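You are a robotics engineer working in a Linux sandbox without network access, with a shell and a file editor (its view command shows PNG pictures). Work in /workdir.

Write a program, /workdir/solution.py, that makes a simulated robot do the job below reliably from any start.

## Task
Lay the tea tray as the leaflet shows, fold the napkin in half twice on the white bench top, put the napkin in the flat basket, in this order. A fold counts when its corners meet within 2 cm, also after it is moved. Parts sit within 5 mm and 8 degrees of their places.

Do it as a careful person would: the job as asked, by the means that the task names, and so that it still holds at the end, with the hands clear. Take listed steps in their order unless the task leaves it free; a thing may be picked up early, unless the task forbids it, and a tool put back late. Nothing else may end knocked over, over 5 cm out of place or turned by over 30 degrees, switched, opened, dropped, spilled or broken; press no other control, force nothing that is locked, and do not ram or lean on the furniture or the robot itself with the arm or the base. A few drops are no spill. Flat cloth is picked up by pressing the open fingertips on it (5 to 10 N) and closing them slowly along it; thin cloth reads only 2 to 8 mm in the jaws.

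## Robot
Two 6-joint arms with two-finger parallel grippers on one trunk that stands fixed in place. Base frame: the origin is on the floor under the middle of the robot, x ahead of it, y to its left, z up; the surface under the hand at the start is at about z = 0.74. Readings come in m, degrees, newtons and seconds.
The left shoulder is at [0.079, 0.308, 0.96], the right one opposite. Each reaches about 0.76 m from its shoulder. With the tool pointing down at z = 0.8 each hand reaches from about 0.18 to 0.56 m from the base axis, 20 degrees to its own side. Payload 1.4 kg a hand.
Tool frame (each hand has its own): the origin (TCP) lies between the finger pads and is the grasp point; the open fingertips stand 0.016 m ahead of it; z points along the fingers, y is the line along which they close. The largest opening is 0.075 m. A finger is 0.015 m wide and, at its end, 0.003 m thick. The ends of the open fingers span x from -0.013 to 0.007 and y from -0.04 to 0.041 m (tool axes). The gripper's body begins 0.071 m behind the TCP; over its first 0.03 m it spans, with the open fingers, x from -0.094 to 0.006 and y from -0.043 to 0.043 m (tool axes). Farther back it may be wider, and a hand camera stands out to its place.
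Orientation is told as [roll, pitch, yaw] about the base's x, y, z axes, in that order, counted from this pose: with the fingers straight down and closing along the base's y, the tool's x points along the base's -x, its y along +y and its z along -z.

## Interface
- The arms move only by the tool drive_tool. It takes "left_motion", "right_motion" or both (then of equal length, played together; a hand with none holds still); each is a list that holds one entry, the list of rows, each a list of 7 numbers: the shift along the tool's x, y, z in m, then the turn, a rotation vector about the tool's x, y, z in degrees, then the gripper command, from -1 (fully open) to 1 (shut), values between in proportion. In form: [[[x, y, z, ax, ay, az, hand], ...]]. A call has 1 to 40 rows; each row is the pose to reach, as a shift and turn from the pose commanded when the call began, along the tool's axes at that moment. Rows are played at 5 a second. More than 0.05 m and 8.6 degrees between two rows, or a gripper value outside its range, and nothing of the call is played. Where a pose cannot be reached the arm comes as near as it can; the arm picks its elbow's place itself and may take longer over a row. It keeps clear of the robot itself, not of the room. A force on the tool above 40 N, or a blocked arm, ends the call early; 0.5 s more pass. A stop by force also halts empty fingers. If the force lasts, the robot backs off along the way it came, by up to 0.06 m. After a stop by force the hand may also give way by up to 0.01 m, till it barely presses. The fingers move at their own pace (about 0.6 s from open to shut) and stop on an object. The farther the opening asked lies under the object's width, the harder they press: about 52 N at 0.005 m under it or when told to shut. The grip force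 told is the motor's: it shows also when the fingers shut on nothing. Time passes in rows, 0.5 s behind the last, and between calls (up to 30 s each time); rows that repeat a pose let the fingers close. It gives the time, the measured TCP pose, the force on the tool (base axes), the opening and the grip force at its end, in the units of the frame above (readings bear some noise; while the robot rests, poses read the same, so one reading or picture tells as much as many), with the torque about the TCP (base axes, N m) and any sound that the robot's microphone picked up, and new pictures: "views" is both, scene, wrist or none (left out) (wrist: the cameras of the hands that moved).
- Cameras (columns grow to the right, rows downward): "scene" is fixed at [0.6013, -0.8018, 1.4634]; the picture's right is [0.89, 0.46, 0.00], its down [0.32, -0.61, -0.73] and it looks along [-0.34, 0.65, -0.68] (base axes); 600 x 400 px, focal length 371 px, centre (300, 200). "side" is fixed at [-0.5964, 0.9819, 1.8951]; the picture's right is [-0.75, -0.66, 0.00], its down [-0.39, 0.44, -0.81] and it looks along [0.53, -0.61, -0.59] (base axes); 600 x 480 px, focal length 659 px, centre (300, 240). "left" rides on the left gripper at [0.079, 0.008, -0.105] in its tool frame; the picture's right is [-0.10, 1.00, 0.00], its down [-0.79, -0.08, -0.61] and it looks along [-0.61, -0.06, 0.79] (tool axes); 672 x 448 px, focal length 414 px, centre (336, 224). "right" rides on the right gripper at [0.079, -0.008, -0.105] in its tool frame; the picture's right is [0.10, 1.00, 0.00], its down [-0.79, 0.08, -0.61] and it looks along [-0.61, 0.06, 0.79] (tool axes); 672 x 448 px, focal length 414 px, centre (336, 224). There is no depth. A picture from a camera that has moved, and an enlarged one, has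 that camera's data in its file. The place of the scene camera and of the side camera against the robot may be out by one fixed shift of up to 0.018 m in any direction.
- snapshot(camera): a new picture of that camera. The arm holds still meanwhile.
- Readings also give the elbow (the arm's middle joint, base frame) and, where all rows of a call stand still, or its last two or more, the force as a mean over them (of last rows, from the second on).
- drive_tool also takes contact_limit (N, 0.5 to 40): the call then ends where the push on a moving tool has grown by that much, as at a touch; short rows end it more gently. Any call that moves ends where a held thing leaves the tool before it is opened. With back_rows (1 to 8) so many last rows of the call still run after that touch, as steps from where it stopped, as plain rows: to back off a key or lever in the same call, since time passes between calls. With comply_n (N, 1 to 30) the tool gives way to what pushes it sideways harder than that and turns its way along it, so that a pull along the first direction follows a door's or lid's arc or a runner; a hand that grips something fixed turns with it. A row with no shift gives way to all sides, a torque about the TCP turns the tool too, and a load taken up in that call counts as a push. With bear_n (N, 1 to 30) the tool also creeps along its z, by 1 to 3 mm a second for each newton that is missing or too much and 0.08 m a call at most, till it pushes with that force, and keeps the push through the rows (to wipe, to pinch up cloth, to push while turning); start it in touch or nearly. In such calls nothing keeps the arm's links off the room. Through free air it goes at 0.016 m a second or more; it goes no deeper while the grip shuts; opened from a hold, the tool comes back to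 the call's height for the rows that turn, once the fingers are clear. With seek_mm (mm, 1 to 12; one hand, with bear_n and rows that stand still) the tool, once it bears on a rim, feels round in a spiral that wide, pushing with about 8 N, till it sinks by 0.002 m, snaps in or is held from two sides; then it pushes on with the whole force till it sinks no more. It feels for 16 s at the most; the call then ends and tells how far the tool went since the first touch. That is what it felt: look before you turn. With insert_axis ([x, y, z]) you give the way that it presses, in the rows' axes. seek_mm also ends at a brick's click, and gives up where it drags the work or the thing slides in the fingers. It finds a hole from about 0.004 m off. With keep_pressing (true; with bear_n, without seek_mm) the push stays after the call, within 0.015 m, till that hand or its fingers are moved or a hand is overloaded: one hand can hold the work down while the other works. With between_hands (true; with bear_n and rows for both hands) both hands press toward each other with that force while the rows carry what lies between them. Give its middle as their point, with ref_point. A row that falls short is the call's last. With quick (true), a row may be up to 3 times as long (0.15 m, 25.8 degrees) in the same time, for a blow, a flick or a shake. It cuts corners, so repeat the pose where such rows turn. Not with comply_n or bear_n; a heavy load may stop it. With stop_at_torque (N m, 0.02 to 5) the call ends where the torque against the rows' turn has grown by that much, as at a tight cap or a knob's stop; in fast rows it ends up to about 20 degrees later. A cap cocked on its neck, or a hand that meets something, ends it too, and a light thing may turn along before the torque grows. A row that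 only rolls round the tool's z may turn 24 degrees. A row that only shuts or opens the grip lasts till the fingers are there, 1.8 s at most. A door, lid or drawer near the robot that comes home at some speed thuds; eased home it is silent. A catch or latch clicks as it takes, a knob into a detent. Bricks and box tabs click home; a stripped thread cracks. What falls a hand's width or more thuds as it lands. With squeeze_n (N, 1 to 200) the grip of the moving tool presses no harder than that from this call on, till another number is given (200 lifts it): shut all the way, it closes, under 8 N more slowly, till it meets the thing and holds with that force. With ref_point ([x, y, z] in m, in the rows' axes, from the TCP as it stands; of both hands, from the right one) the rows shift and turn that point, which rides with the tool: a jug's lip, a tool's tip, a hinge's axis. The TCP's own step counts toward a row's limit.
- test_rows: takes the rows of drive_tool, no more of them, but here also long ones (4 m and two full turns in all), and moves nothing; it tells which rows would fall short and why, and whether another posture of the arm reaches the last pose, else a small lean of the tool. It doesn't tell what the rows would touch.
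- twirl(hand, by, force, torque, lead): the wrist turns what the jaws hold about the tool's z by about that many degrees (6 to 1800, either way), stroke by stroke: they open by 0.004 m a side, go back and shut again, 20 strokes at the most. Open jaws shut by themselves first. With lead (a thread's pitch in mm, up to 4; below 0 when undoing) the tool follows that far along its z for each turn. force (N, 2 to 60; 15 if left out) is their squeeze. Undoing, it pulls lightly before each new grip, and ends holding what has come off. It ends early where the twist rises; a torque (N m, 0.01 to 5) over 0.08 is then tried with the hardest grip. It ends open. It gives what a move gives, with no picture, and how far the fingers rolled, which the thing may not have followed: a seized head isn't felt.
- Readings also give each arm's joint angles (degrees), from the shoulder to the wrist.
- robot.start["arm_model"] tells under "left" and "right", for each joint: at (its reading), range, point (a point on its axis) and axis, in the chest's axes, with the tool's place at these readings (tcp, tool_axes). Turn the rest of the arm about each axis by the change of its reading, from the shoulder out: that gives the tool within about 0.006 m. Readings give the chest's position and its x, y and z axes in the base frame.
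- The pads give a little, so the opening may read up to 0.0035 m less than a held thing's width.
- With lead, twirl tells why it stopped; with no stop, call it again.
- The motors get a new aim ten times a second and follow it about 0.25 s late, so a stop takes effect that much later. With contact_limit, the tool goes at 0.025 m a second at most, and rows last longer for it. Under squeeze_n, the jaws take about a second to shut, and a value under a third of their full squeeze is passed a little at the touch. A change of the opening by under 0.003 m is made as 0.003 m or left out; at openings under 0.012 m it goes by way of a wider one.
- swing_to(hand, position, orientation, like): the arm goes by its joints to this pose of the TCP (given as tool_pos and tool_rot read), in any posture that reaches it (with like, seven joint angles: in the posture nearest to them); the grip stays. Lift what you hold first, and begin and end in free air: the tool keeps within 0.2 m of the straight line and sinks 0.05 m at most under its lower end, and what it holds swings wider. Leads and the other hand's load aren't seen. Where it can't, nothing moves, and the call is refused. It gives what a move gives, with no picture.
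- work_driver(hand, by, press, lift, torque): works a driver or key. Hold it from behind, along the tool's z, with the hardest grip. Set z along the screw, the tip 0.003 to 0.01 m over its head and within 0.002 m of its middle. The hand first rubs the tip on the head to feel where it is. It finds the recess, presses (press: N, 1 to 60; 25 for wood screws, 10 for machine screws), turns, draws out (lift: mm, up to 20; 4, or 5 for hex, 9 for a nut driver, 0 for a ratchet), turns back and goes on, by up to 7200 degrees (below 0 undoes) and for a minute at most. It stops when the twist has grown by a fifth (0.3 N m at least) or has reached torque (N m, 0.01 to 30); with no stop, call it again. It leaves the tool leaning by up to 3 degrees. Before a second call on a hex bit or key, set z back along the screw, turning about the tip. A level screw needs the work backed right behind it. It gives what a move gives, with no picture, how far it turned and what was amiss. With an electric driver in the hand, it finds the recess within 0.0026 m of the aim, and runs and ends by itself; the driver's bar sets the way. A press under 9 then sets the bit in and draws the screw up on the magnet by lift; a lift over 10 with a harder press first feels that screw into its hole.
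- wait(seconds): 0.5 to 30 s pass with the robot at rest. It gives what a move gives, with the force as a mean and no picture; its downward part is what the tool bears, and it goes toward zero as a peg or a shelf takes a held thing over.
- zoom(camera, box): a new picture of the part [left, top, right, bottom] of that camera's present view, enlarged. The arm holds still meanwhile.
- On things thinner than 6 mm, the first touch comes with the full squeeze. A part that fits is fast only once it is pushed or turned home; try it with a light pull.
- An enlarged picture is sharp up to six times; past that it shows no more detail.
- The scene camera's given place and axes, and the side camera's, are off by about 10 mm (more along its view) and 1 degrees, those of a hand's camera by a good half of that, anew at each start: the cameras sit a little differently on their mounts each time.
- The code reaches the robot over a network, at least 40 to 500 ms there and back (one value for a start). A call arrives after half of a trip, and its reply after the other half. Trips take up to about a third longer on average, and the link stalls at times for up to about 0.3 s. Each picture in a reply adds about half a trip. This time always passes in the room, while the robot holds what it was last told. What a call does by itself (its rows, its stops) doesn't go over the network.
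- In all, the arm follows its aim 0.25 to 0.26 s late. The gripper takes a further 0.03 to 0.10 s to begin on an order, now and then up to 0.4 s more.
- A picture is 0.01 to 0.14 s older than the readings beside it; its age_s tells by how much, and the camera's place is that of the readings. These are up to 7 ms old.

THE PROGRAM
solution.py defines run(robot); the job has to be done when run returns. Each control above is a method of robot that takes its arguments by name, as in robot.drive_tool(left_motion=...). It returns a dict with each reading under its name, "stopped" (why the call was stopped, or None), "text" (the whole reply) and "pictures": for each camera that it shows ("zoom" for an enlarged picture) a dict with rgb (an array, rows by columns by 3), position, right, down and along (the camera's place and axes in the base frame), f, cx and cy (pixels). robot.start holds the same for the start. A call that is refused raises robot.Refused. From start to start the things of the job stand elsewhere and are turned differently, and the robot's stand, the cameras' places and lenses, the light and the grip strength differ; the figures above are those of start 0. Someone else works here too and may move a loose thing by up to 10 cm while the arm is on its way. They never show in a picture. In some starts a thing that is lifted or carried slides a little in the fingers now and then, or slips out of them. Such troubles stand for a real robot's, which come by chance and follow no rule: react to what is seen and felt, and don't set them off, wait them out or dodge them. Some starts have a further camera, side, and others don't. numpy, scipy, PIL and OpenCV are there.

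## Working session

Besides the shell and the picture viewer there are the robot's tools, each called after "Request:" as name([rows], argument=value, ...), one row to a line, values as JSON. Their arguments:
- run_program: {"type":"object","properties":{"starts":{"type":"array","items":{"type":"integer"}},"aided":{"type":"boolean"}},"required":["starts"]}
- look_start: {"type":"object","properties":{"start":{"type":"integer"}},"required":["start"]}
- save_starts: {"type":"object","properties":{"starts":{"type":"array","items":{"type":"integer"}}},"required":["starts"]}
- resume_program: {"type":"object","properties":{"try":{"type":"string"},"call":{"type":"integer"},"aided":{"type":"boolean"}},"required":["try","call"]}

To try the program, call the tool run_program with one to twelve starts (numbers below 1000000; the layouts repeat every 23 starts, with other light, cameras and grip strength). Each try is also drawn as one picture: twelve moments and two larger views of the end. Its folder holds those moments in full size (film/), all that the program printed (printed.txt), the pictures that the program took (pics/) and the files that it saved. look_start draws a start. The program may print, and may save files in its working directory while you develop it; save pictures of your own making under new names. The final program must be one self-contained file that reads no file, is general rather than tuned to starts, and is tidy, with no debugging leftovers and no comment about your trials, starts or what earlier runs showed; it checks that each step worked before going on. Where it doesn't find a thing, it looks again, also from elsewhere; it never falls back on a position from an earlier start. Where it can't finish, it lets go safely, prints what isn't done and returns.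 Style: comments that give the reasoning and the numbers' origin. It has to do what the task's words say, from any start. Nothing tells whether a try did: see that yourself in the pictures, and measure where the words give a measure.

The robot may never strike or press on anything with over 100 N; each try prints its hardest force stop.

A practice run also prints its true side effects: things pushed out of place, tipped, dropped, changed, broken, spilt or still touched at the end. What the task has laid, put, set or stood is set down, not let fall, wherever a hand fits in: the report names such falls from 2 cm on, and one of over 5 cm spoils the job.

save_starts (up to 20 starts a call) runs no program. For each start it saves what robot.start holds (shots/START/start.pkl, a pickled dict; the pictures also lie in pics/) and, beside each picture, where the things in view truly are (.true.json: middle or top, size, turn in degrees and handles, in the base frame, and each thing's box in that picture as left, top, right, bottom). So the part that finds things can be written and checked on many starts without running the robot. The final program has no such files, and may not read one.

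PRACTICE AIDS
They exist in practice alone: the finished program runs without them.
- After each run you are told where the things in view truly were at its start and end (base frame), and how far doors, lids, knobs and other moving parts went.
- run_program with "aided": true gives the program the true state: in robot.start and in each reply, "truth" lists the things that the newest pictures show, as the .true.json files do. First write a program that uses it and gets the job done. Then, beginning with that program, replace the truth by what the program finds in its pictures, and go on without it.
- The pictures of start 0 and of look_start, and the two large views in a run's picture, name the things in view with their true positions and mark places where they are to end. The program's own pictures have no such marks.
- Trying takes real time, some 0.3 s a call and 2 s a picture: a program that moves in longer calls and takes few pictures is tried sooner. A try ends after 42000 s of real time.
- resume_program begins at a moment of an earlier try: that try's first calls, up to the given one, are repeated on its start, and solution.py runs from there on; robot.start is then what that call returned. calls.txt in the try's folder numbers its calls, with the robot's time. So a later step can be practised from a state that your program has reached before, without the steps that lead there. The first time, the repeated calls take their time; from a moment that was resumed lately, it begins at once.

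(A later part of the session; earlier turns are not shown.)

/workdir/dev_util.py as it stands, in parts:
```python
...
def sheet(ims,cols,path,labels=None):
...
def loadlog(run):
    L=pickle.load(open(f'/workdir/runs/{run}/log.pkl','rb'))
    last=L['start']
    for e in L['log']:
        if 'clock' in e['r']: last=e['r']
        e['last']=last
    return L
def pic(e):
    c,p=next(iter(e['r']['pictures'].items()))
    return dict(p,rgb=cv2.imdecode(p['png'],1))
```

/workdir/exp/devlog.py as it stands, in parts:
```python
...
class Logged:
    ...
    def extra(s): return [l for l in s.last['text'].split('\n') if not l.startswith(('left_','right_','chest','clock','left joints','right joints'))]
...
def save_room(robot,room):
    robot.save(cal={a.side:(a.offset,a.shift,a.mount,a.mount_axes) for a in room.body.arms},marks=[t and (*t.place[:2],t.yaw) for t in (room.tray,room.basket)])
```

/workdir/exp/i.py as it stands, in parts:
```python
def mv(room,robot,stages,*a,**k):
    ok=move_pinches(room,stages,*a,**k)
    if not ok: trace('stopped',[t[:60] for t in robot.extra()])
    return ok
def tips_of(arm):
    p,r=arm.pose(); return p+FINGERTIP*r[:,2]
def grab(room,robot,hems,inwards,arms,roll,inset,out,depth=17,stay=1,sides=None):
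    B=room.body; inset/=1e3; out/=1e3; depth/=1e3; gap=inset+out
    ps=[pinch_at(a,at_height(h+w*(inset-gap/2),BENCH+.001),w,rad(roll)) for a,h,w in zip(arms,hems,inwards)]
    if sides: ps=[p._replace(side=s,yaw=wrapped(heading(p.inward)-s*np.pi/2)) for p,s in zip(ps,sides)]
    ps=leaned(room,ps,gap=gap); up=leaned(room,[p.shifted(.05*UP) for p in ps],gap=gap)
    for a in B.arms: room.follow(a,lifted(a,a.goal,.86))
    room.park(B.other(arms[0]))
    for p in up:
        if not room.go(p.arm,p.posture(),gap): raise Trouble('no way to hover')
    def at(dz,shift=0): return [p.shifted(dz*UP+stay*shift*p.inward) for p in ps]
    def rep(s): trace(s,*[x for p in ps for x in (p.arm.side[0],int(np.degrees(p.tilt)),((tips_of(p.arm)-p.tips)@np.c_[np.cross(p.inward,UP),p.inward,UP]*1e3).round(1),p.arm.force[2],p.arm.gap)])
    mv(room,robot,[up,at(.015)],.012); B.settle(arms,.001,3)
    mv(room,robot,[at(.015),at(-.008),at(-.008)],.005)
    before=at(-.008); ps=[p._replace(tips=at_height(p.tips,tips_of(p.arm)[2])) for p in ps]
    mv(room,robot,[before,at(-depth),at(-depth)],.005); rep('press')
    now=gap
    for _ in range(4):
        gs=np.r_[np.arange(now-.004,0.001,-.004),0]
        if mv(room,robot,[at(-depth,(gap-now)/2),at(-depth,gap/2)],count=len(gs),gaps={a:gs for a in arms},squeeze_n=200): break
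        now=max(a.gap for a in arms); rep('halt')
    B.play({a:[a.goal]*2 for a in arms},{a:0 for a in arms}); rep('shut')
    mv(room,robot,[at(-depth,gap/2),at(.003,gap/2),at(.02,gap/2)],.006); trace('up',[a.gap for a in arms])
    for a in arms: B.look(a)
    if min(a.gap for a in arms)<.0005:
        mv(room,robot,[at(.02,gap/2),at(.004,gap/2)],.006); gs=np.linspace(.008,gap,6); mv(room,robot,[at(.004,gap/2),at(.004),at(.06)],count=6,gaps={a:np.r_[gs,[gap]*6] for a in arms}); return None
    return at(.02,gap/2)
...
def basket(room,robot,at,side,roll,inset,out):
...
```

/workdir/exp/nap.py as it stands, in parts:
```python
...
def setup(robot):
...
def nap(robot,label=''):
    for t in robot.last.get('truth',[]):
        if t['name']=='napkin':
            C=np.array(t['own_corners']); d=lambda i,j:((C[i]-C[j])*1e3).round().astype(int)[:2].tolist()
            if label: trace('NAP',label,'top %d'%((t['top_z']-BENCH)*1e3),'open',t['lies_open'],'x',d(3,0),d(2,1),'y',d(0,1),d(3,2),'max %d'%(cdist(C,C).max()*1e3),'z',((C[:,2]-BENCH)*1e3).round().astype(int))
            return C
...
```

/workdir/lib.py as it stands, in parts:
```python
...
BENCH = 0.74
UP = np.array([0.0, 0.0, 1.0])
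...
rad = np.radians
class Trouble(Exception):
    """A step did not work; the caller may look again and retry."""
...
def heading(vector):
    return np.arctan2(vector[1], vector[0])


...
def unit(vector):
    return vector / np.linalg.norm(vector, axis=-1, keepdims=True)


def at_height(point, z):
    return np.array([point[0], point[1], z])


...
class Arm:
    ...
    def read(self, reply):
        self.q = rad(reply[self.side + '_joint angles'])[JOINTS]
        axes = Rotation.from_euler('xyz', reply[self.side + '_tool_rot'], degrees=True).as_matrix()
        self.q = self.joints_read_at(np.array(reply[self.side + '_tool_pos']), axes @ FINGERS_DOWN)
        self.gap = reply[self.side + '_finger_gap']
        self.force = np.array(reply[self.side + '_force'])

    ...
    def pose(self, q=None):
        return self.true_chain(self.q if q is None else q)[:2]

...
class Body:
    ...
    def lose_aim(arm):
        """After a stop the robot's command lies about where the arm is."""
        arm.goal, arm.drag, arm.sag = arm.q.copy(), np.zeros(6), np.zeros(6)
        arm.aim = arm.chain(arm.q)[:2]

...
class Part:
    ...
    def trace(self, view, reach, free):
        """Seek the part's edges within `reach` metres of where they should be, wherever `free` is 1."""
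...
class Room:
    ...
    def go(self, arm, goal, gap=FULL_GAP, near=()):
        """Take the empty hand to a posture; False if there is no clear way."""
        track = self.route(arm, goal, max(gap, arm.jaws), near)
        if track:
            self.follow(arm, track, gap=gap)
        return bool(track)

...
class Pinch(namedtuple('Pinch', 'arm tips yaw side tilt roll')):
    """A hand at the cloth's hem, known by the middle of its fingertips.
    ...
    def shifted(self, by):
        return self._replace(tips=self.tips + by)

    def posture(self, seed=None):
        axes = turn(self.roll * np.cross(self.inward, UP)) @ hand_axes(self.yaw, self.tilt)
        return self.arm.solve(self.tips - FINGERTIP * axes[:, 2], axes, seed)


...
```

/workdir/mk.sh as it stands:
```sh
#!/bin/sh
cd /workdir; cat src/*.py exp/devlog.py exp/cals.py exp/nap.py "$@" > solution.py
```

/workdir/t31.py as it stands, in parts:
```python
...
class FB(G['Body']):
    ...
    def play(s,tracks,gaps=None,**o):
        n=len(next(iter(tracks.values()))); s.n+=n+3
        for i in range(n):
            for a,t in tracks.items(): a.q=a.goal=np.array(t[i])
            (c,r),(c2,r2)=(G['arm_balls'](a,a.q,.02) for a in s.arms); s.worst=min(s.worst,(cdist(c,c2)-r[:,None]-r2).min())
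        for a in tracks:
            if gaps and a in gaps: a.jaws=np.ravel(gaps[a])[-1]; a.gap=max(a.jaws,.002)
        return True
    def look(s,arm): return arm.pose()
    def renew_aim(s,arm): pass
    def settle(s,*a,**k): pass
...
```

```bash
cd /workdir
for s in 100 101 102 103 104 106 107 108 109 111 112 2; do echo == $s; grep 'NAP [oFBl]\|up\|held' runs/018_start$s/trace.txt | cut -d' ' -f2- | sed 's/NAP //; s/, /,/g' | awk '/^up|^held/{printf "%s ",$0; next}{print}'; echo; done; grep -h shut runs/018_start{101,103,104}/trace.txt | head -6
```

```text
== 100
up [0.002,0.002] laid top 31 open 0.49 x [29,-20] [29,1] y [-2,303] [-2,282] max 303 z [2,1,12,28]
held [0.0018,0.002] roll [-40,-40] open top 30 open 0.5 x [37,-21] [37,8] y [-2,303] [-2,274] max 303 z [2,1,12,27]
FOLD1 top 21 open 0.53 x [7,-7] [-12,5] y [-2,303] [17,291] max 303 z [2,1,2,9]
up [0.0031] laid top 42 open 0.27 x [9,-7] [15,33] y [-33,45] [-39,5] max 62 z [2,31,3,9]
held [0.0031] roll [-40] open top 45 open 0.28 x [9,-7] [8,33] y [-35,46] [-34,6] max 68 z [2,38,3,10]
FOLD2 top 39 open 0.28 x [9,-7] [4,34] y [-38,47] [-33,6] max 70 z [2,39,3,11]
up [0.0023] held [0.0023] roll [0] open top 60 open 0.24 x [11,-1] [-20,-30] y [-21,-15] [10,14] max 37 z [5,16,7,6]
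BASKET top 60 open 0.24 x [11,-1] [-20,-30] y [-21,-15] [10,14] max 37 z [5,16,7,6]

== 101
up [0.0,0.0] up [0.0,0.0] up [0.0,0.0] 
== 102
up [0.0018,0.0018] laid top 40 open 0.49 x [52,-12] [34,25] y [-8,302] [10,265] max 302 z [2,1,40,20]
held [0.0018,0.0018] roll [-40,-24] open top 34 open 0.48 x [43,-12] [28,22] y [-8,302] [7,268] max 302 z [2,1,34,29]
FOLD1 top 27 open 0.49 x [63,-14] [-1,31] y [-9,303] [55,258] max 303 z [2,1,15,3]
up [0.0018] laid top 44 open 0.29 x [64,-8] [3,104] y [-7,176] [54,64] max 177 z [2,1,7,8]
held [0.0018] roll [-40] open top 44 open 0.3 x [65,-8] [4,103] y [-6,176] [55,65] max 178 z [2,1,6,7]
FOLD2 top 44 open 0.3 x [65,-8] [4,104] y [-6,176] [55,64] max 178 z [2,1,7,7]
up [0.0018] held [0.0018] roll [0] open top 58 open 0.3 x [98,36] [-56,119] y [-68,158] [86,75] max 196 z [14,4,32,10]
BASKET top 58 open 0.3 x [97,36] [-55,119] y [-67,158] [85,75] max 196 z [14,4,32,10]

== 103
up [0.0012,0.0] up [0.002,0.0] up [0.0016,0.0] 
== 104
up [0.0018,0.0] up [0.002,0.0] up [0.0022,0.0] 
== 106
up [0.0017,0.0017] laid top 42 open 0.43 x [17,-34] [1,27] y [12,301] [28,240] max 301 z [2,1,42,15]
held [0.0017,0.0017] roll [-32,-32] open top 35 open 0.46 x [-34,-47] [-17,34] y [9,301] [-8,220] max 301 z [2,1,33,23]
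FOLD1 top 46 open 0.46 x [-34,-47] [33,17] y [9,301] [-58,237] max 301 z [2,1,46,23]
up [0.0017] laid top 46 open 0.29 x [58,-92] [40,9] y [-61,143] [-43,42] max 168 z [1,1,18,46]
held [0.0017] roll [-40] open top 41 open 0.31 x [28,-118] [33,11] y [-62,147] [-67,18] max 166 z [1,1,9,1]
FOLD2 top 41 open 0.31 x [28,-118] [33,11] y [-62,147] [-67,18] max 166 z [1,1,17,1]
up [0.002] held [0.002] roll [0] open top 51 open 0.31 x [87,30] [-7,104] y [-93,-33] [1,-107] max 162 z [16,6,1,5]
BASKET top 50 open 0.3 x [82,13] [-6,101] y [-86,-19] [2,-107] max 144 z [5,5,1,5]

== 107
up [0.0,0.0016] up [0.0,0.0015] up [0.0,0.0] 
== 108
up [0.0,0.0] up [0.0016,0.0016] laid top 28 open 0.47 x [33,-5] [26,13] y [16,299] [23,281] max 299 z [5,1,15,13]
held [0.0016,0.0016] roll [-40,-40] open top 31 open 0.48 x [41,-3] [15,15] y [16,297] [42,279] max 299 z [4,1,18,14]
FOLD1 top 35 open 0.48 x [55,-4] [-5,28] y [16,297] [76,265] max 301 z [3,1,30,9]

== 109
up [0.0017,0.0017] laid top 30 open 0.48 x [25,-20] [21,31] y [-11,302] [-7,251] max 302 z [2,1,25,5]
held [0.0014,0.0017] roll [0,26] open top 32 open 0.49 x [36,-24] [15,23] y [-14,299] [7,252] max 299 z [2,1,32,3]
FOLD1 top 27 open 0.49 x [36,-24] [-2,20] y [-14,299] [24,255] max 299 z [2,1,27,3]
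up [0.0007] laid top 34 open 0.33 x [150,-74] [-19,13] y [-78,134] [91,47] max 168 z [1,1,4,18]
held [0.0007] roll [0] open top 35 open 0.34 x [150,-79] [-19,13] y [-79,139] [90,47] max 170 z [1,1,4,17]
FOLD2 top 32 open 0.34 x [150,-79] [-19,13] y [-79,139] [90,47] max 170 z [1,1,4,17]
up [0.0019] held [0.0019] roll [0] open top 64 open 0.22 x [146,-33] [-54,128] y [-46,110] [154,-51] max 162 z [5,5,19,5]
BASKET top 64 open 0.22 x [147,-34] [-53,129] y [-47,111] [153,-52] max 162 z [5,5,19,5]

== 111
up [0.0,0.0] up [0.0,0.0] up [0.0,0.0017] 
== 112
up [0.0,0.0] up [0.0,0.0] 
== 2
up [0.0015,0.0015] laid top 26 open 0.47 x [60,-30] [14,21] y [-49,296] [-3,245] max 300 z [2,1,18,6]
held [0.0015,0.0015] roll [0,0] open top 23 open 0.46 x [68,-40] [14,13] y [-49,296] [5,243] max 300 z [2,1,19,7]
FOLD1 top 33 open 0.47 x [83,-26] [14,17] y [-49,296] [20,253] max 300 z [2,1,33,2]
up [0.0018] laid top 32 open 0.3 x [82,-19] [10,80] y [2,111] [74,12] max 124 z [2,1,1,2]
held [0.0018] roll [-40] open top 31 open 0.31 x [81,-15] [14,92] y [5,119] [72,12] max 134 z [2,1,1,2]
FOLD2 top 28 open 0.31 x [82,-17] [14,92] y [5,119] [73,10] max 134 z [2,1,1,2]
up [0.0033] held [0.0033] roll [0] open top 63 open 0.2 x [8,-38] [21,146] y [47,161] [34,-23] max 167 z [10,5,5,9]
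BASKET top 63 open 0.2 x [9,-39] [20,147] y [47,162] [36,-24] max 168 z [9,5,5,8]

15 shut l 24 [-4.9,9.1,0.4] 3.4 0.0 r 0 [-0.,6.6,-0.3] 3.7 0.0
33 shut l 32 [-7.3,13.,-3.4] 1.5 0.0 r 0 [0.6,8.5,-0.9] 4.3 0.0
50 shut l 32 [-7.9,10.2,0.8] 2.5 0.0018 r 0 [-0.6,10.,-0.9] 3.5 0.0
15 shut l 16 [-4.8,-2.9,0.8] 3.5 0.0012 r 16 [7.,-2.,0.8] 3.1 0.0
33 shut l 24 [-7.4,1.1,0.9] 4.8 0.002 r 8 [3.7,10.,-3.6] 0.8 0.0
51 shut l 16 [-4.,3.2,0.5] 4.1 0.0016 r 24 [5.,2.1,0.7] 3.8 0.0
```

```bash
cd /workdir && cat > seq.py <<'EOF'
import sys
from dev_util import *
# seq.py cols scale tag run:start,...  all pictures of a tag ; optional slice a:b
cols=int(sys.argv[1]); sc=float(sys.argv[2]); ims=[];lab=[]
for spec in sys.argv[3:]:
    run,starts,tag,*sl=spec.split('/')
    for s in starts.split(','):
        L=loadlog(f'{run}_start{s}'); es=[e for e in L['log'] if e['r'].get('pictures') and e['tag']==tag]
        if sl: es=[es[int(i)] for i in sl[0].split(',') if -len(es)<=int(i)<len(es)]
        for e in es:
            im=pic(e)['rgb']
            if e['args'].get('camera') in('left','right'): im=im[::-1,::-1]
            ims.append(cv2.resize(im,(int(672*sc),int(448*sc)),interpolation=cv2.INTER_AREA)); lab.append(f"{s} {e['n']} {e['args'].get('camera','')[:1]}")
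sheet(ims,cols,'v/a.png',lab)
EOF
python3 seq.py 7 0.42 018/100,102,108,106,109,2/f1/-7,-6,-5,-4,-3,-2,-1
```

```text
(no output)
```

View /workdir/v/a.png

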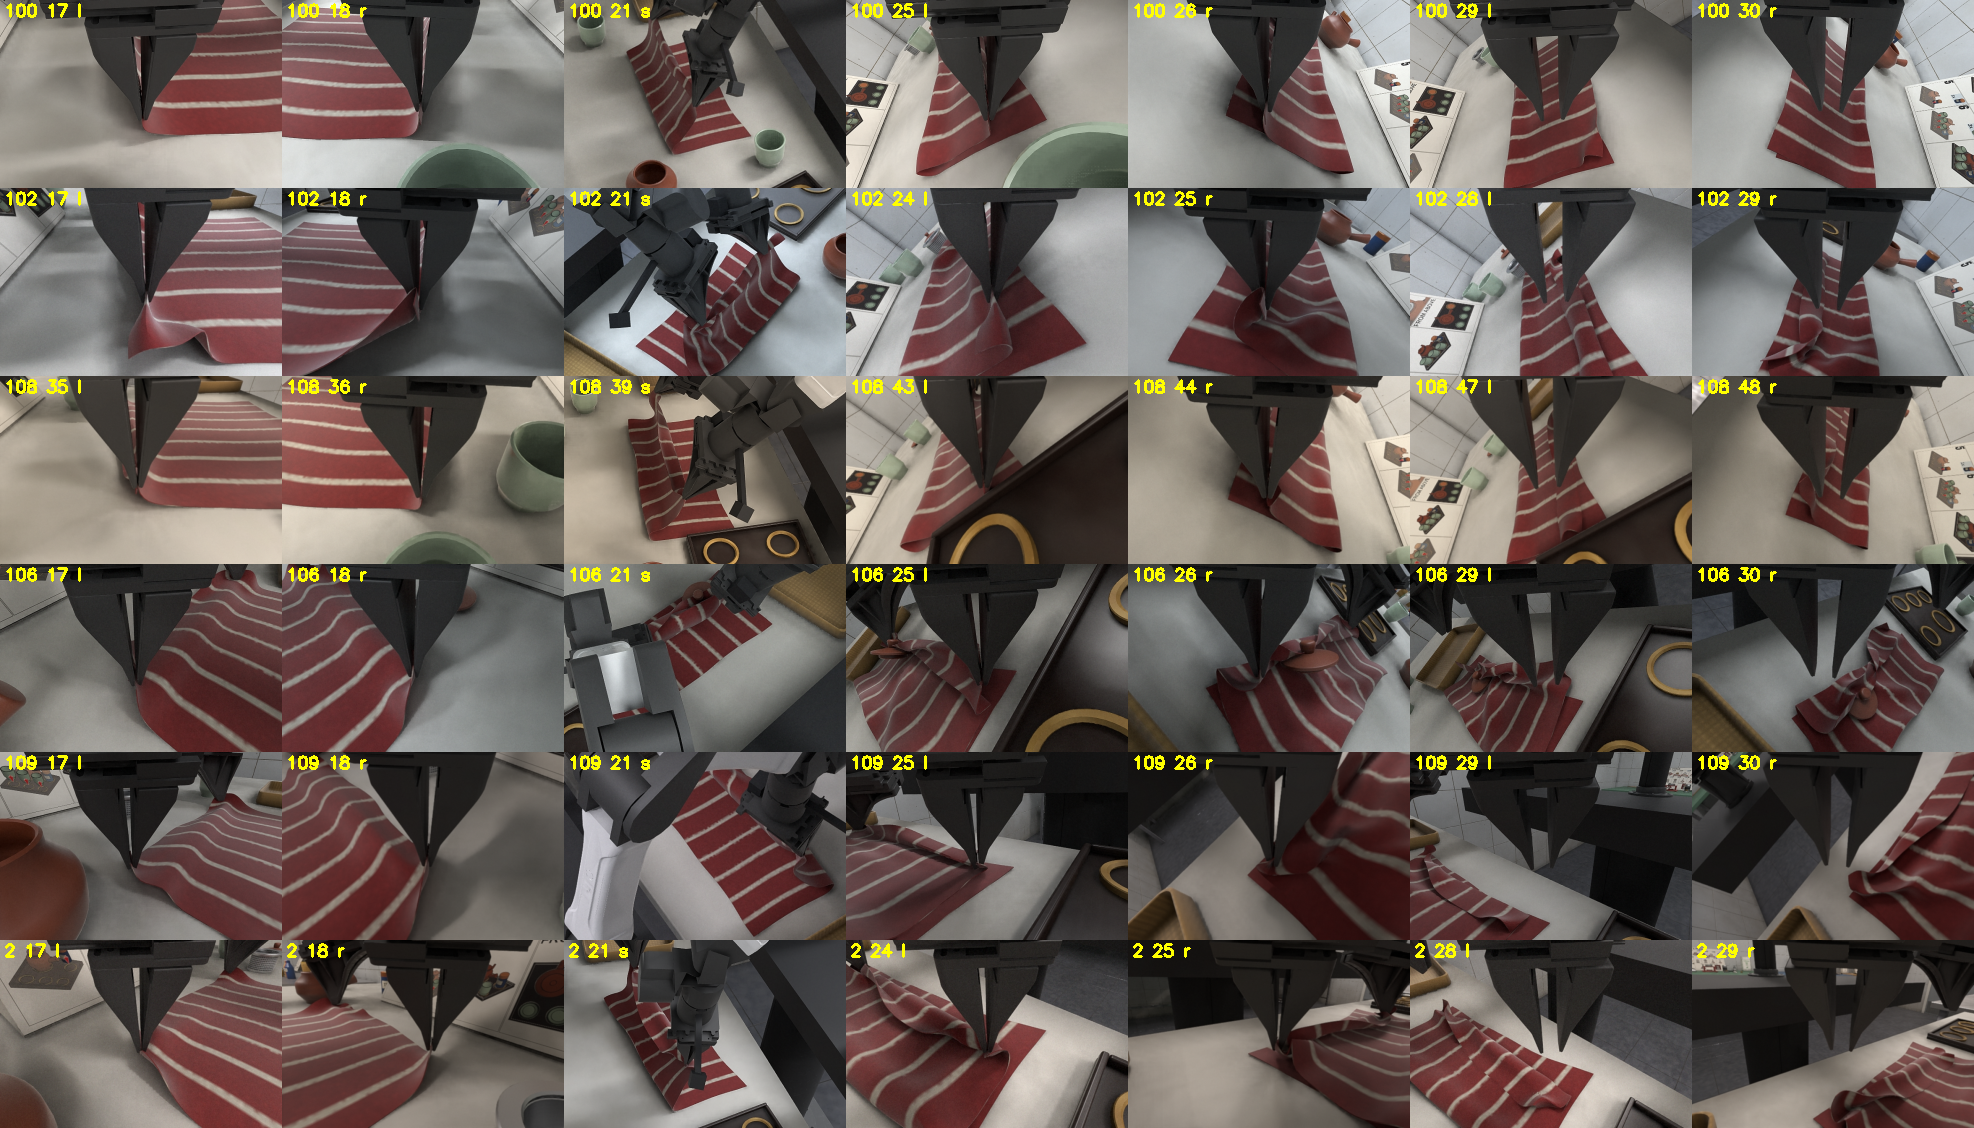

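```bash
cd /workdir && python3 seq.py 4 0.7 018/100/f1/-4,-3,-2,-1 018/100/f2/-6,-5,-4,-3,-2,-1 018/100/b; grep -v 'NAP' runs/018_start100/trace.txt | cut -c1-120
```

```text
13 press l 0 [-0.2,1.1,-1.3] 4.5 0.05 r 8 [0.5,-1.2,-0.9] 8.5 0.05
15 shut l 0 [-1.1,12.,-0.3] 2.5 0.002 r 8 [2.5,6.,0.5] 4.4 0.002
16 up [0.002, 0.002]
24 held [0.0018, 0.002] roll [-40, -40]
35 size [0.161,0.311] [0.376,0.006,0.74]
44 press l 24 [0.8,-1.1,-0.1] 6.4 0.0499
46 shut l 24 [8.8,6.2,0.2] 3.0 0.0031
47 up [0.0031]
52 held [0.0031] roll [-40]
60 size [0.16,0.157] [0.363,0.075,0.74]
70 press r 32 [-4.2,-5.4,-0.8] 5.5 0.0495
72 shut r 32 [-7.9,7.,-0.5] 3.5 0.0023
73 up [0.0023]
77 stopped ['right hand out of reach, approached as far as the arm can: r']
77 held [0.0023] roll [0]
80 stopped ['right hand out of reach, approached as far as the arm can: r']
```

View /workdir/v/a.png

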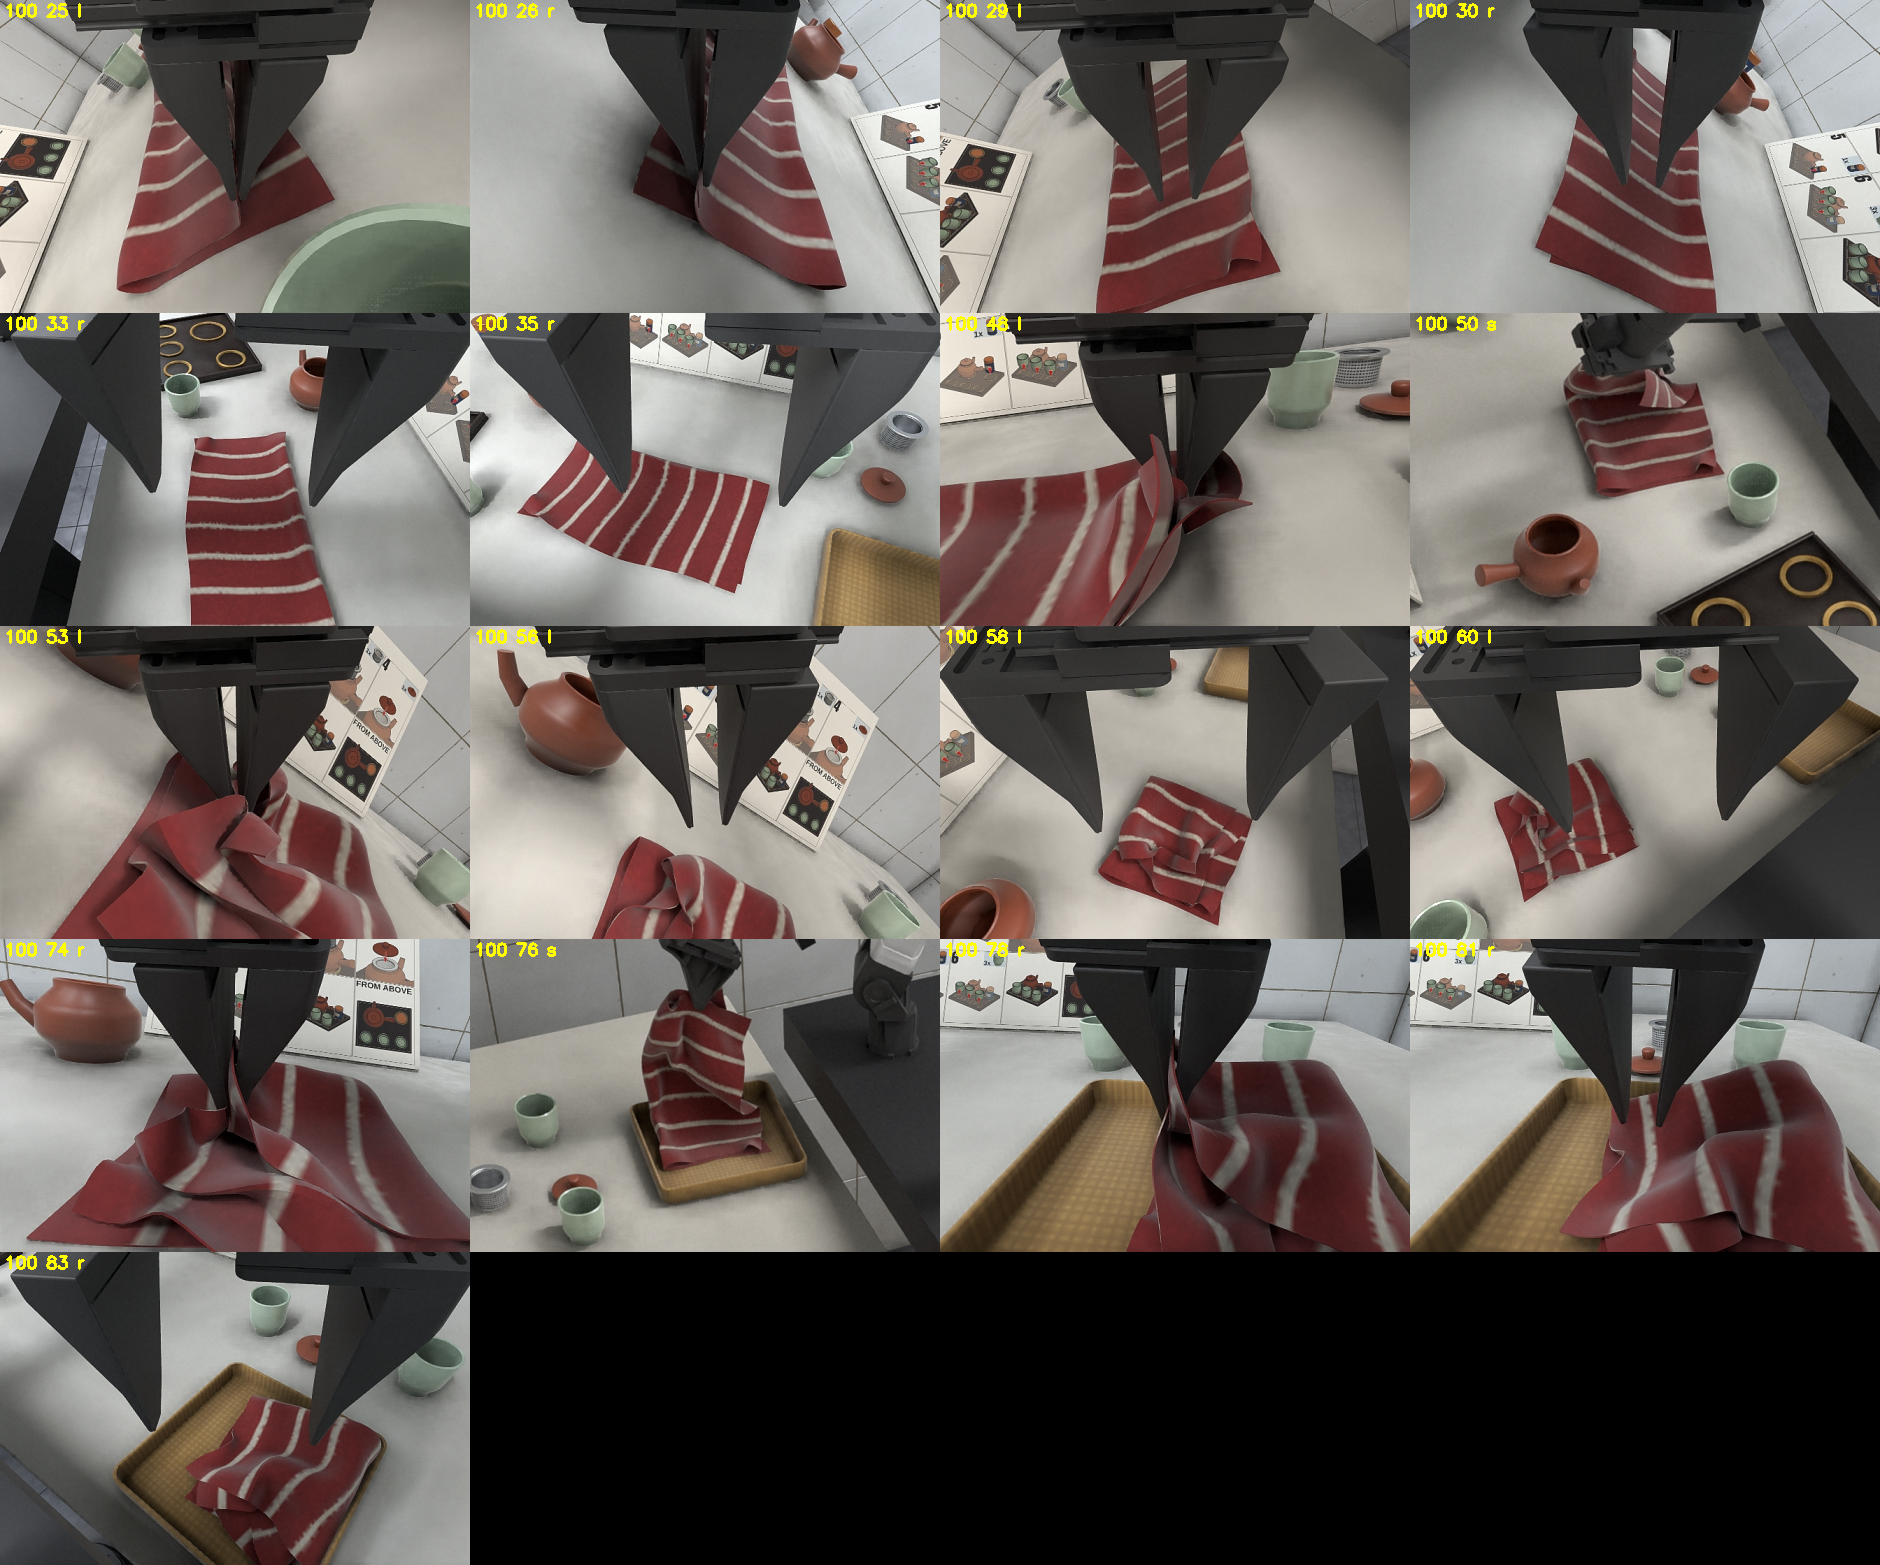

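```bash
cd /workdir
python3 - <<'EOF'
s=open('/workdir/exp/i.py').read()
head=s[:s.index('def grab')]
open('/workdir/exp/j.py','w').write(head+'''
def bear(room,arms,force,gaps=None,rows=4,axis=True):
    B=room.body; k=dict(bear_n=force)
    if axis: k['insert_axis']=[float(v) for v in arms[0].pose()[1].T@-UP]
    n=len(gaps) if gaps is not None else rows
    return B.play({a:[a.goal]*n for a in arms},None if gaps is None else {a:gaps for a in arms},squeeze_n=200,**k)
def run(robot):
    robot,room,n=setup(robot); B=room.body; room.parts=[]
    # (corners, tilt, lat, inset, out, roll, force)
    V={'102':[('far',24,25,70,5,0,8),('near',0,25,45,5,0,8),('far',24,25,30,5,1,8)],'103':[('far',24,15,60,-5,0,12),('near',24,15,35,5,1,12),('far',24,15,50,5,1,12)]}[n]
    try:
      for k,(which,tilt,lat,inset,out,roll,force) in enumerate(V):
        robot.tag='p%d'%k; C=nap(robot,'start'); x=unit(at_height((C[[3,2]]-C[[0,1]]).mean(0),0)); y=np.cross(UP,x); sg=np.array([[1],[-1]]); gap=(inset+out)/1e3
        w=-x if which=='far' else x; cs=C[[3,2]] if which=='far' else C[[0,1]]; arms=B.arms
        ps=[Pinch(a,at_height(h+w*(inset/1e3-gap/2),BENCH+.001),heading(-a.sign*y),-a.sign if which=='far' else a.sign,rad(tilt),rad(roll)) for a,h in zip(arms,cs-sg*y*lat/1e3)]
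        def at(dz): return [p.shifted(dz*UP) for p in ps]
        def rep(s): trace(s,[t[:100] for t in robot.extra() if 'force' not in t],*[x for p in ps for x in (p.arm.side[0],((tips_of(p.arm)-p.tips)@np.c_[np.cross(p.inward,UP),p.inward,UP]*1e3).round(1),'roll %.1f'%np.degrees(np.arcsin(p.arm.pose()[1][:,1]@UP*np.sign(p.arm.pose()[1][:,1]@p.inward))),p.arm.force,p.arm.gap)])
        for p in at(.05):
            if not room.go(p.arm,p.posture(),gap): raise Trouble('no way to hover')
        mv(room,robot,[at(.05),at(.008)],.012); B.settle(arms,.001,3); mv(room,robot,[at(.008),at(.002)],.004)
        bear(room,arms,force,rows=8); rep('press')
        for g in np.array_split(np.r_[np.arange(gap-.004,.001,-.004),0],4):
            bear(room,arms,force,np.r_[g,g[-1]]); rep('close'); B.look(B.left); B.look(B.right)
        for a in arms: B.lose_aim(a)
        ps=[p._replace(tips=at_height(tips_of(p.arm),BENCH)) for p in ps]
        mv(room,robot,[at(0),at(.025)],.006); rep('up'); B.look(B.left); B.look(B.right)
        C=nap(robot); trace('corner in tool',[(a.pose()[1].T@(c-tips_of(a))*1e3).round() for a,c in zip(arms,C[[3,2]] if which=='far' else C[[0,1]])])
        for a in arms: B.renew_aim(a)
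        mv(room,robot,[at(.025),at(.002)],.006); gs=np.linspace(.008,gap,8); B.play({a:[a.goal]*8 for a in arms},{a:gs for a in arms}); mv(room,robot,[at(.002),at(.05)],.01); B.look(B.left); B.look(B.right)
    except Trouble as e: print('GAVE UP',robot.tag,e); trace('GAVE UP',e)
    except Exception:
        import traceback; trace(traceback.format_exc()); print('CRASH')
    finally: save_room(robot,room)
''')
EOF
./mk.sh exp/j.py; python3 t31.py 102,103 2>&1 | tail
```

```text
102  rows 341 arms apart -0.024
103  rows 338 arms apart 0.158
```

```bash
cd /workdir && ls && wc -l src/*.py exp/*.py
```

```text
build.sh
cal1.py
cal2.py
cal3.py
cal4.py
caldata.pkl
caldata2.pkl
dev_util.py
exp
fake.py
fing.pkl
fing.py
fr.py
lay.py
leaf.pkl
lib.py
mk.sh
pics
runs
seq.py
sh.py
shapes.pkl
shapeviews.pkl
shots
show.py
shp.py
shpfit.py
shut.py
solution.py
src
start0
stops.py
sv.py
t1.py
t10.py
t11.py
t12.py
t13.py
t14.py
t15.py
t16.py
t17.py
t18.py
t19.py
t2.py
t20.py
t21.py
t22.py
t23.py
t24.py
t25.py
t26.py
t27.py
t28.py
t29.py
t3.py
t30.py
t31.py
t32.py
t33.py
t34.py
t4.py
t5.py
t6.py
t7.py
t8.py
t9.py
v
    72 src/10_geometry.py
   131 src/20_arm.py
    93 src/25_body.py
   120 src/30_view.py
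   244 src/35_calibrate.py
    98 src/40_shapes.py
   225 src/45_parts.py
    40 src/47_leaflet.py
   207 src/50_room.py
   113 src/60_survey.py
   385 src/70_tray.py
   144 src/80_napkin.py
    24 exp/a.py
    24 exp/b.py
    55 exp/base.py
    47 exp/c.py
     1 exp/cals.py
    40 exp/common.py
    19 exp/d.py
    26 exp/devlog.py
    30 exp/e.py
    22 exp/f.py
    11 exp/g.py
    87 exp/h.py
   106 exp/i.py
    39 exp/j.py
    25 exp/kin.py
    21 exp/nap.py
  2449 total
```

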